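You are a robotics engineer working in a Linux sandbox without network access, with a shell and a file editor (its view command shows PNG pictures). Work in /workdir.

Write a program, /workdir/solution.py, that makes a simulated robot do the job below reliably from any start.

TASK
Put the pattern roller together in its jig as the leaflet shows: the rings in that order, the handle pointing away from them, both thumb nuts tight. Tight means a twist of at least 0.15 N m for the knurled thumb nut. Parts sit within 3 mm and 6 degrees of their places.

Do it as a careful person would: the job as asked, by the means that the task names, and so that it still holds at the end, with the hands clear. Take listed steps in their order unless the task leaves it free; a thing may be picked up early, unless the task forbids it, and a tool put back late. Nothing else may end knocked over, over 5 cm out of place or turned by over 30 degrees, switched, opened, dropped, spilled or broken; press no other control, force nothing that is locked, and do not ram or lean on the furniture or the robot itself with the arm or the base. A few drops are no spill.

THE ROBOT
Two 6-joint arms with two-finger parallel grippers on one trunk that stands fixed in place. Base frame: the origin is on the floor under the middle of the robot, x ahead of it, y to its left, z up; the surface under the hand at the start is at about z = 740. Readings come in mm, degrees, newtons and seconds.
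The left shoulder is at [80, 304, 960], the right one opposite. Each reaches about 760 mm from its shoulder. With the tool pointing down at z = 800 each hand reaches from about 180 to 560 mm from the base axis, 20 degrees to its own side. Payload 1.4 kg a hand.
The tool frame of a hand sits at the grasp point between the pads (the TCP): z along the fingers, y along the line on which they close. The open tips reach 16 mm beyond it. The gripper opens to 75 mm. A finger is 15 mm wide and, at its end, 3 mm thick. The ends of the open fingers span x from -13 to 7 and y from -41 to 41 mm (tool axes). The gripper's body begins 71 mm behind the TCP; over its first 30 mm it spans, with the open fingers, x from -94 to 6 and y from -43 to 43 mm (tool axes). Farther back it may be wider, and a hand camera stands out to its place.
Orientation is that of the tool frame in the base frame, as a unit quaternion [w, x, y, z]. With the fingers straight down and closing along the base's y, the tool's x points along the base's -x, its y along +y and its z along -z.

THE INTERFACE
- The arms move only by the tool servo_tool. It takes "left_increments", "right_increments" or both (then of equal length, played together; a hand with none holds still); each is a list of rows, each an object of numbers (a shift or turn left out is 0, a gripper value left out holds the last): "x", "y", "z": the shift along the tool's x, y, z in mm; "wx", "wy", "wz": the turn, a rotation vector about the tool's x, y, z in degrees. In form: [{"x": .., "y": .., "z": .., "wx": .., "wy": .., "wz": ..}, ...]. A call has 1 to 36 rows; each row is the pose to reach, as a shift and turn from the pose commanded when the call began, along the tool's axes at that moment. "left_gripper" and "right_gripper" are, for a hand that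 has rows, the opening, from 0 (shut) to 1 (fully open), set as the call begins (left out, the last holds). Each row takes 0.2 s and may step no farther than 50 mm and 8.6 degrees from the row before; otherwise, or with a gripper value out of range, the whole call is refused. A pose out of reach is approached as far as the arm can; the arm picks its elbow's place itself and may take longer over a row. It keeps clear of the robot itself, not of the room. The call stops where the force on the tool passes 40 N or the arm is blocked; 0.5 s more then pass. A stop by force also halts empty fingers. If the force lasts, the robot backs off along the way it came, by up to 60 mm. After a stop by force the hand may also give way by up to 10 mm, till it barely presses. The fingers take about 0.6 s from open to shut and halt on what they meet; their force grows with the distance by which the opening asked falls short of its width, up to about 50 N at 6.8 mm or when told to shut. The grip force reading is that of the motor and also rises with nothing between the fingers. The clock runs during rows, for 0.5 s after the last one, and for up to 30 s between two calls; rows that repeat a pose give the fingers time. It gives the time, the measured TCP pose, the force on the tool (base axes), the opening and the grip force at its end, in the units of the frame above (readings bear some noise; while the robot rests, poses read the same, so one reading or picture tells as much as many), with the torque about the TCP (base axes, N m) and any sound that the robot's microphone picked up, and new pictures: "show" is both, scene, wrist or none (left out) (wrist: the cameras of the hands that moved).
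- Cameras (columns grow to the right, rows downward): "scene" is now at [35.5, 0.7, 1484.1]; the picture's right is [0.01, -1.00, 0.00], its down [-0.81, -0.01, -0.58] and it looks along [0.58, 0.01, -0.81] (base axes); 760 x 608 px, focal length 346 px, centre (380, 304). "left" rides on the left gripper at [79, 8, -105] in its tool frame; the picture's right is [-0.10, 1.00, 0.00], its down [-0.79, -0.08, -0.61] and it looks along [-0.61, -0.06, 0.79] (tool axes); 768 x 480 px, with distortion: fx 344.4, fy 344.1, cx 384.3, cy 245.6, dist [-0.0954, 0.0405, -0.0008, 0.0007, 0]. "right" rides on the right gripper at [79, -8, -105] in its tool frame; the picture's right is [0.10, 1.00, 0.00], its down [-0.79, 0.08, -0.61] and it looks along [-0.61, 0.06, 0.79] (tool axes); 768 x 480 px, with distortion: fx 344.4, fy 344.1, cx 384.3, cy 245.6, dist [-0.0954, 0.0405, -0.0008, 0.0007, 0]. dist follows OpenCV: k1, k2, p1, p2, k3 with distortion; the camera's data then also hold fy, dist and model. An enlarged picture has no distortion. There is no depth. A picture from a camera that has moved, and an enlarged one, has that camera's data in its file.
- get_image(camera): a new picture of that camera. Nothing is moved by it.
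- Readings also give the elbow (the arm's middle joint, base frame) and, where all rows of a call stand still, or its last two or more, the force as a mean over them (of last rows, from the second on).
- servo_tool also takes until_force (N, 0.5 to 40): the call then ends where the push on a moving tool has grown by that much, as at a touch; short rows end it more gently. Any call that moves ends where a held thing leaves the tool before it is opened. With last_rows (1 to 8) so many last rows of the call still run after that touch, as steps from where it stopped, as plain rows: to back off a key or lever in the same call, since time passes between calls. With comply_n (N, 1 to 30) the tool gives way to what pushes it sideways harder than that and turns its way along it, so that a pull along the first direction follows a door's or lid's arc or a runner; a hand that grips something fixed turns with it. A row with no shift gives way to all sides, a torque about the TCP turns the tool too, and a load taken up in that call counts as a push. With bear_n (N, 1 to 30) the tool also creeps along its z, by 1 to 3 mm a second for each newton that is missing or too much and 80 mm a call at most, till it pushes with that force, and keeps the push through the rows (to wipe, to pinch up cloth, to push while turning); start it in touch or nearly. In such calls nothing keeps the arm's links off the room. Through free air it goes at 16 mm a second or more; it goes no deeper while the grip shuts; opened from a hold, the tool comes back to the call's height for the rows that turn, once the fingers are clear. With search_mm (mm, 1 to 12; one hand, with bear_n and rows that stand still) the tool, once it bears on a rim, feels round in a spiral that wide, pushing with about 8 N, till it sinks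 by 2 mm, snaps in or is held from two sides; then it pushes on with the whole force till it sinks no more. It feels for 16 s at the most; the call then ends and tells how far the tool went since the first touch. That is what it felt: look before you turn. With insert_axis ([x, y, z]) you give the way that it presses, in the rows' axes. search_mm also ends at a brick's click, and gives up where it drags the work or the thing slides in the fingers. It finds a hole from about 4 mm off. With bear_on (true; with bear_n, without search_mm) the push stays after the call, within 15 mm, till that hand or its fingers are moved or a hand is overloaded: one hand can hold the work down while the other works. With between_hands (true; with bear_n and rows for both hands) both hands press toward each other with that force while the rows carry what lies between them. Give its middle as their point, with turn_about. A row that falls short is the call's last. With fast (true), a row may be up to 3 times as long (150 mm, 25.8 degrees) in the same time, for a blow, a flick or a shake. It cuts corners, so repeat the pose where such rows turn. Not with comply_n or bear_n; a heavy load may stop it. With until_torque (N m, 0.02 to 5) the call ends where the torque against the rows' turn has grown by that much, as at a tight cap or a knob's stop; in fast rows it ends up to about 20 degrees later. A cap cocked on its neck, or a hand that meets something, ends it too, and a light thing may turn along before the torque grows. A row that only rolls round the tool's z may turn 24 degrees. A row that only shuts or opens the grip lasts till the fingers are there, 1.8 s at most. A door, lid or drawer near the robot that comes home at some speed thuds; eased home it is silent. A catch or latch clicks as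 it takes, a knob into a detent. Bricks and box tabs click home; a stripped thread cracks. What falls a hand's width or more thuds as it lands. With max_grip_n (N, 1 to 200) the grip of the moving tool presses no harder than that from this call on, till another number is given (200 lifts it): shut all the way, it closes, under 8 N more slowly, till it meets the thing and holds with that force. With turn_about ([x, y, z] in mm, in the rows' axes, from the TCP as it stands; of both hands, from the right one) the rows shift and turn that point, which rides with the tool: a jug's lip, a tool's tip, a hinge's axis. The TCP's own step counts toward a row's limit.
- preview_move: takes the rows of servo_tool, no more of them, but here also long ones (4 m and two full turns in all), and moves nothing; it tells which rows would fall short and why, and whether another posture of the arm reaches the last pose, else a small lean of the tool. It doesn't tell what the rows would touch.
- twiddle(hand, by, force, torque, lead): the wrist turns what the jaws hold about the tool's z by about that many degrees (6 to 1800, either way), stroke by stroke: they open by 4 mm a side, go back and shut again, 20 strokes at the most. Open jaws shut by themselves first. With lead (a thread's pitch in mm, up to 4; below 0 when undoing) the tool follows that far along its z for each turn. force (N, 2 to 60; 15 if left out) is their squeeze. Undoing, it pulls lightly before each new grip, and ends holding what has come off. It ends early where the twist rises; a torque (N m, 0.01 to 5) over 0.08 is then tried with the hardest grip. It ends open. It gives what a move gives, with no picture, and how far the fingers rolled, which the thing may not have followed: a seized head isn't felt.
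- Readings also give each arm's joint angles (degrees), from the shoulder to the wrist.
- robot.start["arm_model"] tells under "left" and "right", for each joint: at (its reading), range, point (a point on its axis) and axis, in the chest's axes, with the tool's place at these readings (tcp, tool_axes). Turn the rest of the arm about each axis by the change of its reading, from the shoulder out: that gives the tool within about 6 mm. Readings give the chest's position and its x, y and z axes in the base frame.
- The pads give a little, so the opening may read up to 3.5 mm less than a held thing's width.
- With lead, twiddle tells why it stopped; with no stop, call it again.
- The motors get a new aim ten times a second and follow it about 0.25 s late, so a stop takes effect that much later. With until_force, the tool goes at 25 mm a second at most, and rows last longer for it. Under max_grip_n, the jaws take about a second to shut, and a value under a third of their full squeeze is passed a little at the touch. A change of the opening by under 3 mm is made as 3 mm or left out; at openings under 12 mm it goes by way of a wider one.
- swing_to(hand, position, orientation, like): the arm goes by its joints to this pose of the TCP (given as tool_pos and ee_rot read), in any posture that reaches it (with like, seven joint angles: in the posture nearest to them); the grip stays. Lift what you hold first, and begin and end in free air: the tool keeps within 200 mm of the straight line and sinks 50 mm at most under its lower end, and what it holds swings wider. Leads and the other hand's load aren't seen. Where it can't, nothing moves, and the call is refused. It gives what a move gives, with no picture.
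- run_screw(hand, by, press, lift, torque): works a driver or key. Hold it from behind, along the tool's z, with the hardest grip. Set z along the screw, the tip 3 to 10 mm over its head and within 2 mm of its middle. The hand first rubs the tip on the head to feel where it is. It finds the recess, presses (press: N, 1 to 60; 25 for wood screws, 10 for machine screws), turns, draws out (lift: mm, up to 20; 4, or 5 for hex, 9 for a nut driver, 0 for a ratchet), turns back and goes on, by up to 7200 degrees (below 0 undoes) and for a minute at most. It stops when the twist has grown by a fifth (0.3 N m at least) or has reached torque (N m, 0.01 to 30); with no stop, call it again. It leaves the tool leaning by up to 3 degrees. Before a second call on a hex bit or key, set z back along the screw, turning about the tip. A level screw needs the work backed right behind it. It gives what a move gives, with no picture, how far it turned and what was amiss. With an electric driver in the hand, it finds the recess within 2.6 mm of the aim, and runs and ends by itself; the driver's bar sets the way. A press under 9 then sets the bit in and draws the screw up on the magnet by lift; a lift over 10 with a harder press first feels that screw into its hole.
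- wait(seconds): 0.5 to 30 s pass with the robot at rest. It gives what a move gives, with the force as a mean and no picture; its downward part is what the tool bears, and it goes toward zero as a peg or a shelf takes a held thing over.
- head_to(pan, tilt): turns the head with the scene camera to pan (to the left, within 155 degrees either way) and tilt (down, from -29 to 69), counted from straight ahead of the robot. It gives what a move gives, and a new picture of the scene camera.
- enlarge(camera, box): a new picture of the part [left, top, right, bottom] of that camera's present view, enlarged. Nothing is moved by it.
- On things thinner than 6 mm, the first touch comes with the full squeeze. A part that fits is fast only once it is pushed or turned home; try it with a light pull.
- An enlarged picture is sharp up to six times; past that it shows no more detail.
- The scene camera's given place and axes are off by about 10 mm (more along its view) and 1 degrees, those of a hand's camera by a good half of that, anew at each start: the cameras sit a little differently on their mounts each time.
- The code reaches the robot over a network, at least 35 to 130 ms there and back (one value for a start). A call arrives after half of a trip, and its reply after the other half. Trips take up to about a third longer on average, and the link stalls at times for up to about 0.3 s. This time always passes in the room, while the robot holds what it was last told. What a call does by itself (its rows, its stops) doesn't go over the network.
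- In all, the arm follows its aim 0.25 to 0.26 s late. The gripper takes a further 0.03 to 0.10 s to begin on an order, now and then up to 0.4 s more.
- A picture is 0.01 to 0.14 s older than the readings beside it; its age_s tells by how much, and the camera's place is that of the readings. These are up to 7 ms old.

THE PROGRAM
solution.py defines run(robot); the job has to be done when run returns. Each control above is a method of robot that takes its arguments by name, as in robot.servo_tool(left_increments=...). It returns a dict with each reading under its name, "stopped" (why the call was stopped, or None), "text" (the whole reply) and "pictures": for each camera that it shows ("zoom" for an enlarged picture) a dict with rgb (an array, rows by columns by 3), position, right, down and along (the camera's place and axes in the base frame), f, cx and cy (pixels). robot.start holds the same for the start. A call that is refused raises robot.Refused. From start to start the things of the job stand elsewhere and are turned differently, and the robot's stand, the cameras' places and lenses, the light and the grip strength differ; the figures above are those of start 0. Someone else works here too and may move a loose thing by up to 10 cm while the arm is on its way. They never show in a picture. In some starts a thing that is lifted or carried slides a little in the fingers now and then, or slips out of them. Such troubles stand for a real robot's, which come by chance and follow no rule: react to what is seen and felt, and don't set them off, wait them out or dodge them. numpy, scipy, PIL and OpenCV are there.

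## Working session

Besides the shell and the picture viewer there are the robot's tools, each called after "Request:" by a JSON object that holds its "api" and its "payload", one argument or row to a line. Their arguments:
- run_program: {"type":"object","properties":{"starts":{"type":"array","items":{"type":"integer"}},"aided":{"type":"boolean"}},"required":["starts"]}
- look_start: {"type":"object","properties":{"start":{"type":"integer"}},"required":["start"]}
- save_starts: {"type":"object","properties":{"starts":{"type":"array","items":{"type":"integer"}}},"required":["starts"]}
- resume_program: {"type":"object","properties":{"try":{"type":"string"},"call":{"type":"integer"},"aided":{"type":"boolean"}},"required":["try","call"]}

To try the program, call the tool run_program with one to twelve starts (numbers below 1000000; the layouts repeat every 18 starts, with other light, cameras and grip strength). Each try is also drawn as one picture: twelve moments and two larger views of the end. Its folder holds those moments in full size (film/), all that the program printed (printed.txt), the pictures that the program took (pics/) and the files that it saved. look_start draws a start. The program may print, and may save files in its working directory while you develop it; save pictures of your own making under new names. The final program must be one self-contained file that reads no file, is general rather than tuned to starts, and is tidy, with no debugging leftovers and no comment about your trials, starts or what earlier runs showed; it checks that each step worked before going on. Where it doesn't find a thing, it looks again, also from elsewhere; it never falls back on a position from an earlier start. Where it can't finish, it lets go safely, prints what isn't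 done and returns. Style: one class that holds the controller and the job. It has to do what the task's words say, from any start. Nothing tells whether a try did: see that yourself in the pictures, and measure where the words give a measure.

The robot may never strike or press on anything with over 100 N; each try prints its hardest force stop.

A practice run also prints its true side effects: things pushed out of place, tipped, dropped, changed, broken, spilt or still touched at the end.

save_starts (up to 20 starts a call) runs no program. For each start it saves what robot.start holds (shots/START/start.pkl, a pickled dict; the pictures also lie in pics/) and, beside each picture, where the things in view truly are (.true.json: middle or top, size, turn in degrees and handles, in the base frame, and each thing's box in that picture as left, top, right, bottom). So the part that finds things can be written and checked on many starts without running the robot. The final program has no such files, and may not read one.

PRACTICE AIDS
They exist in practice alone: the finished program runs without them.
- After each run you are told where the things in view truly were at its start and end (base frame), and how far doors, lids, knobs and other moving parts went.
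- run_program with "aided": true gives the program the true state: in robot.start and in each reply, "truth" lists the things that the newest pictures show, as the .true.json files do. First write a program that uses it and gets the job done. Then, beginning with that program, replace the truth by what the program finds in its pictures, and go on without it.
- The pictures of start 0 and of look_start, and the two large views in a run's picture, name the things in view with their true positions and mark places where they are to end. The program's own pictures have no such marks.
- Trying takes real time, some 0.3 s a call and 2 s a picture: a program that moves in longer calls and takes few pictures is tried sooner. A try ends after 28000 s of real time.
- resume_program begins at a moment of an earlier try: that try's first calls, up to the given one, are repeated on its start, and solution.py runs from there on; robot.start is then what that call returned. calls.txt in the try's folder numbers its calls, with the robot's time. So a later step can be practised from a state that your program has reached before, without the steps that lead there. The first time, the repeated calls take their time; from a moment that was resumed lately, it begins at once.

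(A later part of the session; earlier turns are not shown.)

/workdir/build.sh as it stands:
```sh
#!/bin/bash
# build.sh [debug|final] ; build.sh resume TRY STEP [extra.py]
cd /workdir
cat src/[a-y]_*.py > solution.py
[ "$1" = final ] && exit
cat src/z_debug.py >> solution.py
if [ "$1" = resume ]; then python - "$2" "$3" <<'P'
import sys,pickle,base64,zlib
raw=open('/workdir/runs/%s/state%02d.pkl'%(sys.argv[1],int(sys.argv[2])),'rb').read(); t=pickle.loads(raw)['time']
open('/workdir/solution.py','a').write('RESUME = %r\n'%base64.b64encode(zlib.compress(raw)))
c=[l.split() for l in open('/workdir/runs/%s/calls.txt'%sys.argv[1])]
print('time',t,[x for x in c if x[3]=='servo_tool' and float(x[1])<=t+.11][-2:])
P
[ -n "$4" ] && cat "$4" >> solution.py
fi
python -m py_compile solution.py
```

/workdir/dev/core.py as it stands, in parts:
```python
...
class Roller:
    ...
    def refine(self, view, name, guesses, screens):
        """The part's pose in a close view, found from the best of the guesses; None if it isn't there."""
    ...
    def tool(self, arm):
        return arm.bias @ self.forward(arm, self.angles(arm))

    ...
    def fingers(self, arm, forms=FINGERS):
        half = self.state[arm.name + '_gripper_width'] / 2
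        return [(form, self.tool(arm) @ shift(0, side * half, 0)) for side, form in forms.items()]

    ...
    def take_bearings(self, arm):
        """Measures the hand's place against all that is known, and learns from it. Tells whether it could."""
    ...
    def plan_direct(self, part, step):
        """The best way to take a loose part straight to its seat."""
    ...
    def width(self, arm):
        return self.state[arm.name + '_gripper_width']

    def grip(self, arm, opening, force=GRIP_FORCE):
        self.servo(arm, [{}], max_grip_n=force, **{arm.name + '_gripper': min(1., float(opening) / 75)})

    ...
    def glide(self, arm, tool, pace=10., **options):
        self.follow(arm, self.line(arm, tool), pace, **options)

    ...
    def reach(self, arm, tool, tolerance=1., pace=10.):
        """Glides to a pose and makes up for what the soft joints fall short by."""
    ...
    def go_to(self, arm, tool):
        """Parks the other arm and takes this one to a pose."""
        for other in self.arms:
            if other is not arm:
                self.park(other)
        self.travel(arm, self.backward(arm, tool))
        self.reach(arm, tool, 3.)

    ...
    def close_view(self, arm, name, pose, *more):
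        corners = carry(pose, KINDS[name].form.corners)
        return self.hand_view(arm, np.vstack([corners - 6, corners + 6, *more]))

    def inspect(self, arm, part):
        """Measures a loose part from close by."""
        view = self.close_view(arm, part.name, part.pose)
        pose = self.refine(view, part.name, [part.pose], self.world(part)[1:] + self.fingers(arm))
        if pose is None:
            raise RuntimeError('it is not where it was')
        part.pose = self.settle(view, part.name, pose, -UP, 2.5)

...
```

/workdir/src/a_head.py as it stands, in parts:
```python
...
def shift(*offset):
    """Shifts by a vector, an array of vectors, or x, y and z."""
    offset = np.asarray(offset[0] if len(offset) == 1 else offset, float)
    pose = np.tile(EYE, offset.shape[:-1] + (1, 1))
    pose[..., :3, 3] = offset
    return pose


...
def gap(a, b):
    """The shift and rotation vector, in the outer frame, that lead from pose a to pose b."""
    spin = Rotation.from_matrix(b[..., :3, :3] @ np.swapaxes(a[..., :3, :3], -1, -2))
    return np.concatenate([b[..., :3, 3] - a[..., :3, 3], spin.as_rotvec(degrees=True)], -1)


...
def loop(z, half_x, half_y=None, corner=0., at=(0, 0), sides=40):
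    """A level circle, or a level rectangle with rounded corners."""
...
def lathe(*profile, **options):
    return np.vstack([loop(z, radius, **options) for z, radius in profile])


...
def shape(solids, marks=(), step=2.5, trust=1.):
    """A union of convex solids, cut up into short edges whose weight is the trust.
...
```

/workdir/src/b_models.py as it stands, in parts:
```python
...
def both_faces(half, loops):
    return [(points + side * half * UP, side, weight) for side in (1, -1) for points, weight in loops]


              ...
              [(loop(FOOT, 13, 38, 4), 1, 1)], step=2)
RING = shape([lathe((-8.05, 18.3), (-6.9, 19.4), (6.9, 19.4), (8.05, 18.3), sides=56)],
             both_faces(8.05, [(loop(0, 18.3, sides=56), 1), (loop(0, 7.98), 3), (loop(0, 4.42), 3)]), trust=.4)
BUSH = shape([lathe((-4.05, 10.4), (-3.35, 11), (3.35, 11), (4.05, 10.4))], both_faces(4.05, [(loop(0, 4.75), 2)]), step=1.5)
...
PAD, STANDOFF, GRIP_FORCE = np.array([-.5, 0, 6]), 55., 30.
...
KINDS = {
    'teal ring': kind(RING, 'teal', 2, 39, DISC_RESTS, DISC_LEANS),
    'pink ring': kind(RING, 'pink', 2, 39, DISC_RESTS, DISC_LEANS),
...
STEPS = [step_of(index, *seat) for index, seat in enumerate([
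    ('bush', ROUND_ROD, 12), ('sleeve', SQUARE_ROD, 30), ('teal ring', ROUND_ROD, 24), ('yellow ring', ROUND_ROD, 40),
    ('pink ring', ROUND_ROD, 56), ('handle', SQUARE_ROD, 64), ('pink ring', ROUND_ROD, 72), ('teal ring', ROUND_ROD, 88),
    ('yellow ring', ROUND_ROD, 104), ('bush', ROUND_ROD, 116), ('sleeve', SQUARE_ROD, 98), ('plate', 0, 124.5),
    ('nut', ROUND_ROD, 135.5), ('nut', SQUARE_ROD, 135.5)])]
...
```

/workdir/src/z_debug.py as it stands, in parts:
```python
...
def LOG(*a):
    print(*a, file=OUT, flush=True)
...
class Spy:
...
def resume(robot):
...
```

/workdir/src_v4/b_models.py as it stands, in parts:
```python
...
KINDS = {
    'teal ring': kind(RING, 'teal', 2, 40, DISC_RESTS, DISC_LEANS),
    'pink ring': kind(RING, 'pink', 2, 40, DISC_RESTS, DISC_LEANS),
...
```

```bash
cd /workdir && sed -n 24,90p runs/018_start5/out.txt | cut -c1-200
```

```text
===== step 0 bush time 61.1 real 53 
       plan bush left q0.89 open 37 [-79.8  76.3  18.7] h40 l20 r-0 
       travel left to [-94.5  64.5  70.3] h40 l20 r0 pace [23. 36. 36.]
  74.8 take_bearings: left True off [ 1.  -0.4 -2.2  0.   0.2  0. ] bias [ 0.4 -0.1 -0.2 -0.   0.  -0.2] [89]
  74.8 inspect: bush [-78.1  77.9   4.1] ax[-0.  0.] yaw-0.3 moved [-0.2 -0.  -0.  -0.   0.  -0. ] #2 TRUE [-78.  78.   4.] t0 y-147.0 [97]
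  78.0 inspect: bush [-79.   77.5   4.1] ax[0. 0.] yaw-0.3 moved [-0.9 -0.4  0.  -0.   0.  -0. ] #3 TRUE [-78.  78.   4.] t0 y-147.0 [95]
  83.0 check_hold:  slid [ 0.2 -0.1 -0.6  0.2] w 20.9 F [ 1. -1. -1.] #4 TRUE [-79.  79.  28.] t0 y-147.0 [95]
  83.0 pick: True [97 95 95]
       travel left to [ 32.9  45.9 170. ] h-20 l20 r0 pace [28. 36. 36.]
  87.4 take_bearings: left True off [ 1.   0.2  0.9 -0.2 -0.3  0.3] bias [ 0.5  0.2  0.2 -0.1 -0.1  0.1] [92]
  87.4 check_aim: [ -0.3  25.6 156.1] ax[-0.4  0.2] yaw-59.7 corr [-0.3  0.2 -0.6] slid [ 0.   0.   0.  -0.2] F [ 0. -1. -0.] #5 TRUE [  0.  26. 156.] t0 y153.0 [96 89]
  89.0 check_aim: [  1.   25.1 149.8] ax[0.  0.3] yaw-60.1 corr [-0.1  0.   0.3] slid [-0.1 -0.   0.1  0. ] F [-4.  3. -1.] #6 TRUE [  1.  25. 150.] t0 y153.0 [97 89]
  90.2 check_aim: [ -0.7  24.6 151. ] ax[ 0.  -0.1] yaw-59.9 corr [-0.1  0.3  2. ] slid [ 0.   0.  -0.1  0.1] F [0. 1. 1.] #7 TRUE [  0.  24. 149.] t0 y153.0 [97 87]
  91.4 check_aim: [ -0.7  25.6 147.5] ax[ 0.1 -0.2] yaw-60.0 corr [-0.2 -0.4  0. ] slid [-0. -0.  0. -0.] F [ 0. -1.  1.] #8 TRUE [ -1.  26. 147.] t0 y153.0 [96 88]
  92.6 check_aim: [  1.   25.3 150.6] ax[ 0.2 -0.3] yaw-60.0 corr [-0.2 -0.4  0.7] slid [ 0.   0.  -0.1  0.1] F [-2.  2. -1.] #9 TRUE [  1.  25. 150.] t0 y153.0 [98 86]
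  95.0 check_hold: SINK [  0.5  24.5 142.6] ax[-0.1  0.2] yaw-60.2 slid [-0. -0.  0.  0.] w 20.9 F [-0.  0.  1.] #10 TRUE [  1.  25. 142.] t0 y153.0 [99]
  96.6 check_hold: SINK [  0.6  24.1 137.6] ax[-0.1  0.2] yaw-60.3 slid [ 0.  0. -0.  0.] w 20.9 F [-1.  0.  1.] #11 TRUE [  1.  25. 137.] t0 y153.0 [99]
  98.0 check_aim: [  1.4  25.9 129.1] ax[-0.1  0.2] yaw-60.1 corr [-0.7 -0.1  1. ] slid [-0.  0.  0.  0.] F [-3.  2.  0.] #12 TRUE [  2.  26. 128.] t0 y153.0 [95 84]
  99.1 check_aim: [  1.3  25.2 127.8] ax[0.1 0. ] yaw-60.0 corr [-0.   0.1  0. ] slid [ 0.  -0.  -0.   0.1] F [-2.  2. -1.] #13 TRUE [  1.  25. 128.] t0 y153.0 [96 85]
 100.5 check_aim: [  0.2  25.4 127.8] ax[-0.   0.1] yaw-60.0 corr [-0.4  0.   0.7] slid [-0.1 -0.   0.1 -0.2] F [ 2. -1.  0.] #14 TRUE [  0.  25. 127.] t0 y153.0 [95 83]
 102.7 check_hold: SINK [ -0.6  24.7 121.1] ax[-0. -0.] yaw-59.9 slid [ 0.1  0.  -0.1  0.1] w 20.9 F [-1. -0.  1.] #15 TRUE [  0.  25. 121.] t0 y153.0 [95]
 104.2 check_hold: SINK [ -0.3  26.1 116.2] ax[-0.3 -0. ] yaw-59.7 slid [-0.   0.   0.1 -0. ] w 20.9 F [ 2. -2.  0.] #16 TRUE [ -1.  25. 116.] t0 y153.0 [90]
 106.6 check_hold: SINK [ 0.3 25.4 91.5] ax[-0.1  0. ] yaw-59.7 slid [-0.  -0.   0.   0.1] w 20.9 F [-3.  1.  0.] #17 TRUE [ 0. 24. 91.] t0 y153.0 [98]
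 108.9 check_hold: SINK [-0.5 24.5 67.1] ax[-0.3 -0.1] yaw-59.7 slid [-0. -0.  0. -0.] w 20.9 F [-6.  4.  1.] #18 TRUE [ 0. 25. 67.] t0 y153.0 [99]
 110.4 check_hold: SINK [-1.  24.8 62.9] ax[-0.2 -0.1] yaw-59.7 slid [-0. -0.  0.  0.] w 20.9 F [ 1. -0.  1.] #19 TRUE [ 0. 25. 63.] t0 y153.0 [98]
       release at [31.9 45.7 77.1] h-20 l20 r0 [34.  44.8 62.9] ax[-0.2 -0.1] yaw-59.7
 113.6 find_on_rod: -0.030521825491618415 score 0.83 at seat 0.82 median -0.02 #20 TRUE [35. 45. 12.] t0 y152.0 [88]
===== step 1 sleeve time 113.6 real 108 TRUE [ 0.  0. 71.] t0 y-90.0
       plan sleeve left q0.89 open 33 [-118.5 -172.8   35.7] h-149 l20 r-0 
       travel left to [-102.4 -163.    87.3] h-149 l20 r-0 pace [17. 36. 36.]
 122.3 take_bearings: left True off [-3.6  1.6 -1.5  0.5  0.3 -0.6] bias [-0.9  0.3  0.4  0.2  0.1 -0.3] [98]
 122.3 inspect: sleeve [-120.7 -174.1   22.2] ax[-0. -0.] yaw1.1 moved [-0.  0. -0. -0. -0.  0.] #21 TRUE [-121. -174.   22.] t0 y-9.0 [95]
 125.5 inspect: sleeve [-123.1 -174.5   22.2] ax[ 0. -0.] yaw1.1 moved [-2.4 -0.4  0.   0.   0.   0. ] #22 TRUE [-121. -174.   22.] t0 y-9.0 [95]
 132.7 check_hold:  slid [ 0.4 -0.1  1.2  0. ] w 16.9 F [-1. -1. -1.] #23 TRUE [-121. -174.   44.] t0 y-8.0 [97]
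 132.7 pick: True [95 95 97]
       travel left to [ 35.5  -2.5 188.8] h-100 l20 r0 pace [36. 36. 36.]
 136.1 take_bearings: left True off [ 0.7  2.6 -0.9 -0.3 -0.2  0.6] bias [ 0.6  1.6 -0.2 -0.1 -0.   0.3] [92]
 136.1 check_aim: [ -0.5 -22.8 173.3] ax[-0.2  0.2] yaw50.5 corr [0.  0.2 0.6] slid [-0.1 -0.   0.1  0.1] F [ 3. -3.  0.] #24 TRUE [ -1. -23. 173.] t1 y41.0 [96 88]
 137.8 check_aim: [  0.4 -25.2 171.3] ax[-0.  -0.1] yaw50.0 corr [-0.5 -0.8  1.5] slid [-0.   0.   0.1  0. ] F [-0.  1.  2.] #25 TRUE [  0. -25. 171.] t0 y40.0 [95 91]
 139.0 check_aim: [  0.1 -24.9 167.6] ax[ 0.1 -0.1] yaw50.0 corr [-0.7 -0.4  1. ] slid [ 0.  -0.  -0.1 -0. ] F [2. 0. 0.] #26 TRUE [  0. -25. 167.] t0 y40.0 [95 88]
 141.3 check_hold: SINK [  0.1 -25.6 161. ] ax[-0.  -0.2] yaw50.0 slid [ 0.1 -0.  -0.1 -0. ] w 16.9 F [ 2. -1.  0.] #27 TRUE [  0. -26. 161.] t0 y40.0 [97]
 143.0 check_hold: SINK [  0.7 -25.3 154.7] ax[-0.1 -0. ] yaw50.2 slid [-0.  -0.   0.1  0. ] w 16.9 F [1. 0. 1.] #28 TRUE [  0. -26. 155.] t0 y40.0 [95]
 144.4 check_aim: [ -0.2 -25.1 146.8] ax[ 0.1 -0.2] yaw50.1 corr [-0.7 -1.   0.8] slid [-0.1 -0.   0.1  0.1] F [ 2. -2.  0.] #29 TRUE [  0. -25. 147.] t0 y40.0 [97 96]
 146.6 check_hold: SINK [  1.  -24.8 139.5] ax[0.1 0.2] yaw50.1 slid [ 0.1 -0.  -0.2 -0.2] w 16.9 F [ 0. -0.  1.] #30 TRUE [  1. -25. 140.] t0 y40.0 [97]
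 148.4 check_hold: SINK [ -0.1 -25.4 134.2] ax[ 0.2 -0. ] yaw49.8 slid [-0.   0.   0.   0.1] w 16.9 F [ 1. -0.  1.] #31 TRUE [  0. -25. 134.] t0 y40.0 [97]
 150.8 check_hold: SINK [ -0.3 -25.  110.5] ax[-0.2  0.2] yaw49.8 slid [ 0. -0.  0.  0.] w 16.9 F [-3.  2.  1.] #32 TRUE [  0. -25. 111.] t0 y40.0 [98]
 153.2 check_hold: SINK [  0.1 -25.2  86.1] ax[-0.1  0. ] yaw49.9 slid [-0.1  0.   0.1  0.1] w 16.9 F [0. 0. 2.] #33 TRUE [  0. -25.  86.] t1 y40.0 [95]
 154.5 check_hold: SINK [  0.2 -24.9  80.6] ax[-0.3  0.1] yaw50.0 slid [ 0. -0. -0. -0.] w 16.9 F [0. 1. 1.] #34 TRUE [  0. -25.  81.] t1 y40.0 [94]
       release at [35.6 -2.3 95.3] h-100 l20 r0 [35.2 -4.9 80.6] ax[-0.3  0.1] yaw50.0
 157.7 find_on_rod: -0.03213238364778803 score 0.86 at seat 0.86 median 0.03 #35 TRUE [36. -5. 30.] t0 y49.0 [90]
===== step 2 teal ring time 157.7 real 160 TRUE [ 0.  0. 71.] t0 y-90.0
       plan teal ring left q0.99 open 54 [132.2 266.4  18.7] h-0 l20 r-0 
       travel left to [113.4 266.6  70.4] h-0 l20 r0 pace [36. 36. 36.]
 165.1 take_bearings: left True off [-0.1 -1.4  0.  -0.1 -0.4  0.1] bias [-0.1 -0.5  0.2 -0.  -0.2  0.1] [87]
 165.1 inspect: teal ring [135.1 266.6   8.1] ax[-0.  0.] yaw-0.3 moved [ 0.3  0.2 -0.   0.   0.  -0. ] #36 TRUE [135. 267.   8.] t0 y-128.0 [91]
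 170.3 inspect: teal ring [134.8 266.2   8.1] ax[ 0. -0.] yaw-0.3 moved [-0.3 -0.5 -0.   0.   0.   0. ] #37 TRUE [135. 267.   8.] t0 y-128.0 [90]
 176.5 check_hold:  slid [-2.8 -0.4  3.4 -1.3] w 37.3 F [ 1. -1. -1.] #38 TRUE [136. 268.  32.] t0 y-128.0 [95]
 176.5 pick: True [91 90 95]
       travel left to [ 35.4  51.1 172.9] h-90 l19 r-0 pace [36. 36. 36.]
 181.6 take_bearings: left True off [-0.2 -0.1 -0.4  0.1  0.3 -0.1] bias [-0.4 -0.6 -0.2  0.   0.   0. ] [92]
 181.6 check_aim: [  0.2  25.9 160.1] ax[ 0.4 -0.2] yaw-89.8 corr [-0.1  0.1  0.1] slid [-0.1  0.   0.1 -0. ] F [ 1. -0.  0.] #39 TRUE [  0.  30. 163.] t2 y142.0 [93 93]
 183.2 check_aim: [  0.1  24.7 153.3] ax[ 0.1 -0.2] yaw-90.1 corr [0.4 0.9 0.2] slid [ 0.1  0.  -0.1 -0. ] F [ 2. -0.  1.] #40 TRUE [  0.  29. 156.] t2 y142.0 [94 88]
 185.4 check_hold: SINK [ -0.7  25.2 146.4] ax[-0.  -0.1] yaw-90.0 slid [-0.1 -0.   0.2 -0. ] w 37.3 F [-3.  1.  2.] #41 TRUE [ -1.  29. 150.] t1 y142.0 [95]
 187.0 check_hold: SINK [ -0.8  25.1 144.9] ax[-0.2  0.2] yaw-89.9 slid [ 0.1  0.  -0.1  0.1] w 37.3 F [ 1.  0. 11.] #42 TRUE [  0.  29. 150.] t1 y142.0 [93]
 188.3 check_aim: [ -0.2  24.4 153.1] ax[-0.3  0.3] yaw-90.0 corr [0.2 0.6 0.3] slid [ 0.1  0.  -0.1 -0.1] F [-4.  2. -0.] #43 TRUE [  0.  28. 156.] t1 y142.0 [94 94]
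 190.6 check_hold: SINK [  0.   25.  146.2] ax[-0.  0.] yaw-90.1 slid [-0.  -0.   0.1  0.1] w 37.3 F [ 2. -0.  5.] #44 TRUE [  1.  29. 150.] t1 y142.0 [92]
 192.1 check_hold: SINK [ -0.2  24.8 145.4] ax[-0.1  0.3] yaw-90.2 slid [ 0.  -0.  -0.  -0.1] w 37.3 F [ 2.  0. 13.] #45 TRUE [  1.  29. 150.] t1 y142.0 [94]
```

```bash
cd /workdir && python - <<'P'
import cv2,numpy as np
ims=[cv2.imread(f'runs/018_start5/d0{n}.jpg') for n in (37,38)]
cv2.imwrite('pics/m.png',np.hstack([cv2.resize(cv2.convertScaleAbs(i[60:420,170:620],alpha=1.8),None,fx=2,fy=2,interpolation=cv2.INTER_CUBIC) for i in ims]))
P
```

```text
(no output)
```

View /workdir/pics/m.png

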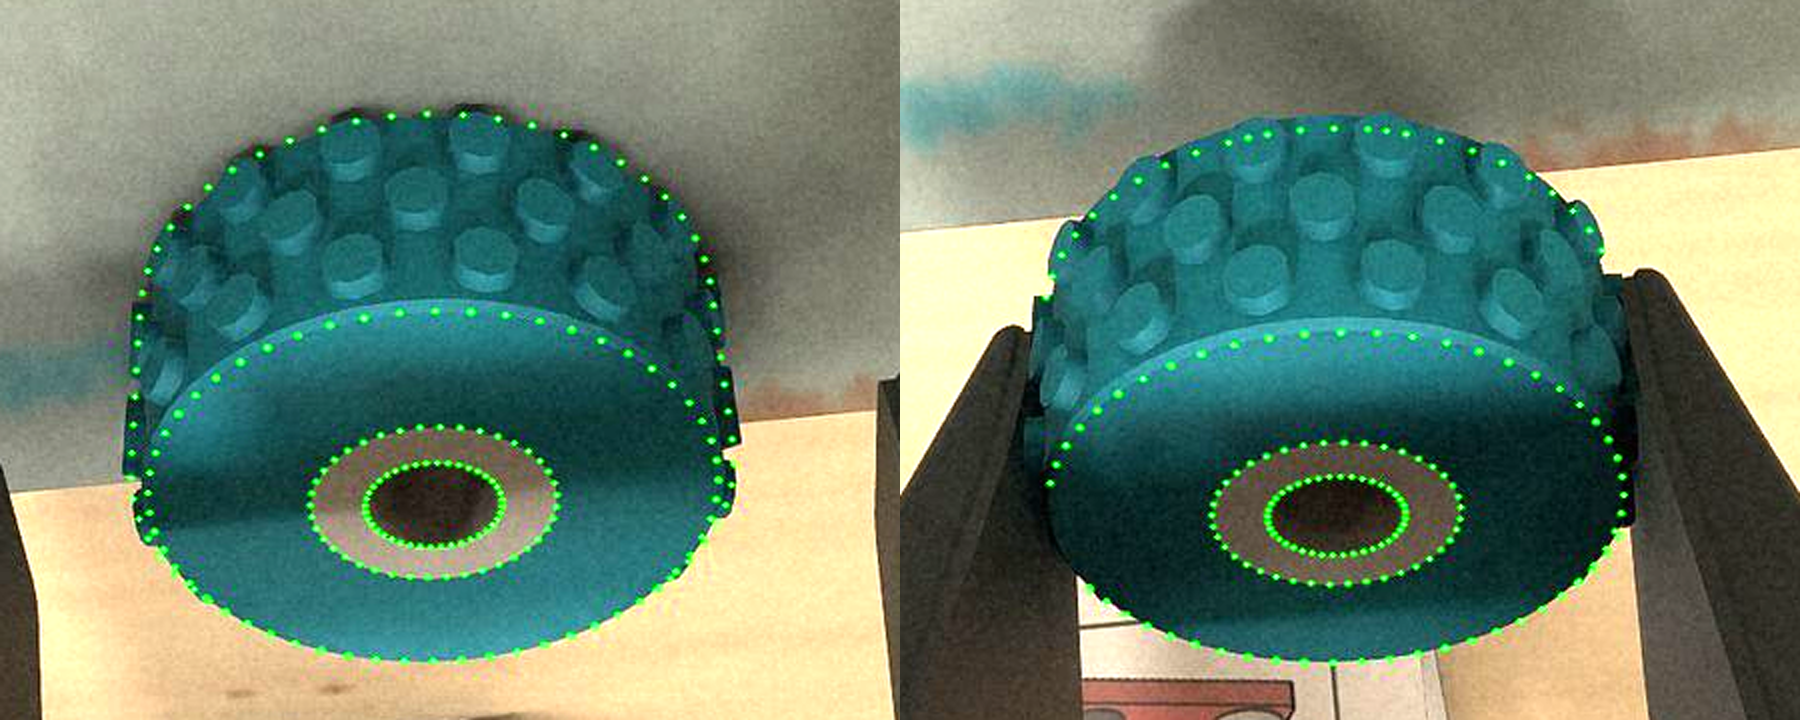

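```bash
cd /workdir && python - <<'P'
def sub(f,a,b):
    s=open('src/'+f).read(); assert a in s,(f,a); open('src/'+f,'w').write(s.replace(a,b))
sub('b_models.py',"""RING = shape([lathe((-8.05, 18.3), (-6.9, 19.4), (6.9, 19.4), (8.05, 18.3), sides=56)],
             both_faces(8.05, [(loop(0, 18.3, sides=56), 1), (loop(0, 7.98), 3), (loop(0, 4.42), 3)]), trust=.4)""","""RING = shape([lathe((-8.05, 18.3), (-6.9, 19.6), (6.9, 19.6), (8.05, 18.3), sides=56)],
             both_faces(8.05, [(loop(0, 18.3, sides=56), 1), (loop(0, 7.98), 3), (loop(0, 4.42), 3)]), trust=.4)""")
sub('b_models.py',", 2, 39,",", 2, 40,")
P
cat > dev/x6.py <<'P'
def run(robot):
    self = resume(Spy(robot)); log = []
    for step in STEPS[2:5]:
        plan = max((self.plan_direct(p, step) for p in self.parts if p.name == step.name), key=lambda p: p.quality)
        arm, part = plan.arm, plan.part
        self.grip(arm, plan.opening); self.go_to(arm, part.pose @ plan.grasp @ shift(0, 0, -STANDOFF)); self.take_bearings(arm); self.inspect(arm, part)
        self.reach(arm, part.pose @ plan.grasp, .8, 5)
        for force in 0, 3, 5, 8, 12, 20, 30, 45, 8, 0:
            self.grip(arm, 0 if force else 48, force or 30)
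            view = self.close_view(arm, part.name, part.pose)
            pose = self.refine(view, part.name, [part.pose], self.fingers(arm))
            LOG(step.name, force, 'w', self.width(arm), 'F', self.state[arm.name + '_grip_force'], 't', self.state['time_s'], None if pose is None else (gap(inv(plan.grasp), inv(self.tool(arm)) @ pose), norm(pose[:3, 3] - view.pose[:3, 3]).round(2)))
            log.append(dict(name=step.name, force=force, w=self.width(arm), rgb=view.rgb.astype(np.uint8), f=view.f, centre=view.centre, cam=view.pose, tool=self.tool(arm), pose=pose))
        self.glide(arm, self.tool(arm) @ shift(0, 0, -STANDOFF))
    pickle.dump(log, open('log.pkl', 'wb'))
P
./build.sh resume 015_start5 0 dev/x6.py
```

```text
time 57.8 [['30', '53.8', 's', 'servo_tool'], ['32', '57.8', 's', 'servo_tool']]
```

Request:
{"api": "resume_program", "payload": {
  "try": "015_start5",
  "call": 32
}}

```text
start 5: the program ran to its end; ended at 136 s after 84 calls; force stops 0; side effects: none; picture: runs/019_start5/film.png
truly, at the start (base frame, mm): white bush middle [307.0, 98.0, 756.0], turned -147.0 degrees; teal pattern ring middle [520.0, 287.0, 760.0], turned -128.0 degrees; yellow pattern ring middle [463.0, 127.0, 760.0], turned 38.0 degrees; pink pattern ring middle [477.0, 198.0, 760.0], turned 76.0 degrees; pink pattern ring middle [241.0, 139.0, 760.0], turned -16.0 degrees; teal pattern ring middle [282.0, 356.0, 760.0], turned -131.0 degrees; yellow pattern ring middle [277.0, 226.0, 760.0], turned -40.0 degrees; white bush middle [362.0, 28.0, 756.0], turned 169.0 degrees; black sleeve middle [264.0, -154.0, 774.0], turned -9.0 degrees; black sleeve middle [450.0, -327.0, 774.0], turned 103.0 degrees; wooden handle middle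 [410.0, -181.0, 764.0], turned -93.0 degrees; side plate middle [350.0, -180.0, 761.0], turned -87.0 degrees; knurled thumb nut middle [476.0, -11.0, 759.0], turned -126.0 degrees; knurled thumb nut middle [481.0, -69.0, 759.0], turned -68.0 degrees; roller frame middle [420.0, 40.0, 823.0], turned -90.0 degrees; roller project board middle [385.0, 20.0, 753.0], turned -90.0 degrees
truly, at the end (base frame, mm): white bush middle [307.0, 98.0, 756.0], turned -147.0 degrees; teal pattern ring middle [520.0, 289.0, 760.0], turned -128.0 degrees; yellow pattern ring middle [463.0, 127.0, 760.0], turned 38.0 degrees; pink pattern ring middle [477.0, 198.0, 760.0], turned 76.0 degrees; pink pattern ring middle [241.0, 139.0, 760.0], turned -16.0 degrees; teal pattern ring middle [282.0, 356.0, 760.0], turned -131.0 degrees; yellow pattern ring middle [277.0, 226.0, 760.0], turned -40.0 degrees; white bush middle [362.0, 28.0, 756.0], turned 169.0 degrees; black sleeve middle [264.0, -154.0, 774.0], turned -9.0 degrees; black sleeve middle [450.0, -327.0, 774.0], turned 103.0 degrees; wooden handle middle [410.0, -181.0, 764.0], turned -93.0 degrees; side plate middle [350.0, -180.0, 761.0], turned -87.0 degrees; knurled thumb nut middle [476.0, -11.0, 759.0], turned -126.0 degrees; knurled thumb nut middle [481.0, -69.0, 759.0], turned -69.0 degrees; roller frame middle [420.0, 40.0, 823.0], turned -90.0 degrees; roller project board middle [385.0, 20.0, 753.0], turned -90.0 degrees
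```

```bash
cd /workdir && grep -E "^(teal|pink|yellow)" runs/019_start5/out.txt
```

```text
teal ring 0 w 48.2 F 0.0 t 71.1 (array([-0.6, -1.8, -0.6,  0. , -0. , -0.2]), np.float64(128.77))
teal ring 3 w 39.1 F 3.7 t 72.7 (array([-1.6, -0.2,  0.4, -0.2, -0.3, -0.1]), np.float64(130.01))
teal ring 5 w 39.1 F 3.1 t 73.7 (array([-1.6, -0.2,  0.4, -0.2, -0.3, -0.1]), np.float64(130.03))
teal ring 8 w 38.3 F 9.8 t 75.3 (array([-2.3, -0.3,  1.4, -0.2, -0.7, -0.1]), np.float64(131.29))
teal ring 12 w 38.3 F 9.2 t 76.3 (array([-2.4, -0.3,  1.4, -0.2, -0.7, -0.1]), np.float64(131.31))
teal ring 20 w 37.4 F 18.7 t 77.3 (array([-3.2, -0.4,  2.5, -0.2, -1. , -0.1]), np.float64(132.74))
teal ring 30 w 37.3 F 26.8 t 78.8 (array([-3.7, -0.4,  3.2, -0.3, -1.3, -0.1]), np.float64(133.54))
teal ring 45 w 36.7 F 42.8 t 80.3 (array([-4.3, -0.4,  3.9, -0.3, -1.5, -0.1]), np.float64(134.46))
teal ring 8 w 38.3 F 7.7 t 81.2 (array([-2.2, -0.3,  1.2, -0.2, -0.6, -0.1]), np.float64(131.09))
teal ring 0 w 48.4 F 0.0 t 82.4 (array([-0.7, -0.1, -0.5,  0. , -0. , -0.2]), np.float64(128.78))
yellow ring 0 w 47.5 F 0.0 t 97.3 (array([ 0.5,  0.4, -0.8, -0.4,  0.2, -0.1]), np.float64(127.89))
yellow ring 3 w 39.1 F 2.6 t 98.7 (array([ 0.3, -0.1, -0.4, -0.5, -0. , -0.1]), np.float64(128.31))
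yellow ring 5 w 38.5 F 5.2 t 100.2 (array([-0.1, -0.2,  0.1, -0.3, -0.2, -0.2]), np.float64(128.95))
yellow ring 8 w 38.5 F 5.9 t 101.2 (array([-0.1, -0.2,  0.1, -0.3, -0.2, -0.2]), np.float64(128.92))
yellow ring 12 w 38.2 F 9.0 t 102.6 (array([-0.5, -0.2,  0.7, -0.3, -0.4, -0.3]), np.float64(129.71))
yellow ring 20 w 37.4 F 18.9 t 103.6 (array([-1.5, -0.3,  1.9, -0.4, -0.8, -0.2]), np.float64(131.21))
yellow ring 30 w 37.1 F 26.5 t 105.0 (array([-2. , -0.4,  2.5, -0.5, -1. , -0.2]), np.float64(132.02))
yellow ring 45 w 36.5 F 42.1 t 106.5 (array([-2.7, -0.4,  3.4, -0.5, -1.3, -0.2]), np.float64(133.16))
yellow ring 8 w 38.0 F 7.1 t 107.5 (array([-0.3, -0.2,  0.4, -0.4, -0.4, -0.2]), np.float64(129.34))
yellow ring 0 w 48.2 F 0.0 t 108.5 (array([ 1. , -0.1, -0.8, -0.4,  0.2, -0.2]), np.float64(127.62))
pink ring 0 w 47.2 F 0.1 t 123.1 (array([ 0.3,  0.2,  0.2, -0.2,  0.4, -0.1]), np.float64(128.82))
pink ring 3 w 37.8 F 7.7 t 125.2 (array([-1. , -0.2,  1.9, -0.2, -0.2, -0.1]), np.float64(130.92))
pink ring 5 w 37.8 F 7.9 t 126.1 (array([-1. , -0.2,  1.8, -0.3, -0.2, -0.1]), np.float64(130.84))
pink ring 8 w 37.8 F 7.8 t 127.1 (array([-1. , -0.2,  1.8, -0.3, -0.2, -0.1]), np.float64(130.87))
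pink ring 12 w 37.6 F 10.7 t 128.6 (array([-1.3, -0.2,  2.3, -0.3, -0.4,  0. ]), np.float64(131.46))
pink ring 20 w 37.1 F 19.0 t 129.5 (array([-2.3, -0.3,  3.5, -0.3, -0.8, -0.1]), np.float64(132.99))
pink ring 30 w 36.7 F 25.8 t 130.5 (array([-2.5, -0.3,  3.9, -0.4, -0.9, -0.1]), np.float64(133.43))
pink ring 45 w 36.2 F 43.0 t 131.9 (array([-3.2, -0.4,  4.8, -0.4, -1.2, -0.1]), np.float64(134.56))
pink ring 8 w 37.6 F 7.0 t 132.9 (array([-1. , -0.2,  1.9, -0.3, -0.2,  0. ]), np.float64(130.9))
pink ring 0 w 47.9 F 0.1 t 133.9 (array([ 0.4, -0. ,  0.1, -0.2,  0.4, -0.1]), np.float64(128.66))
```

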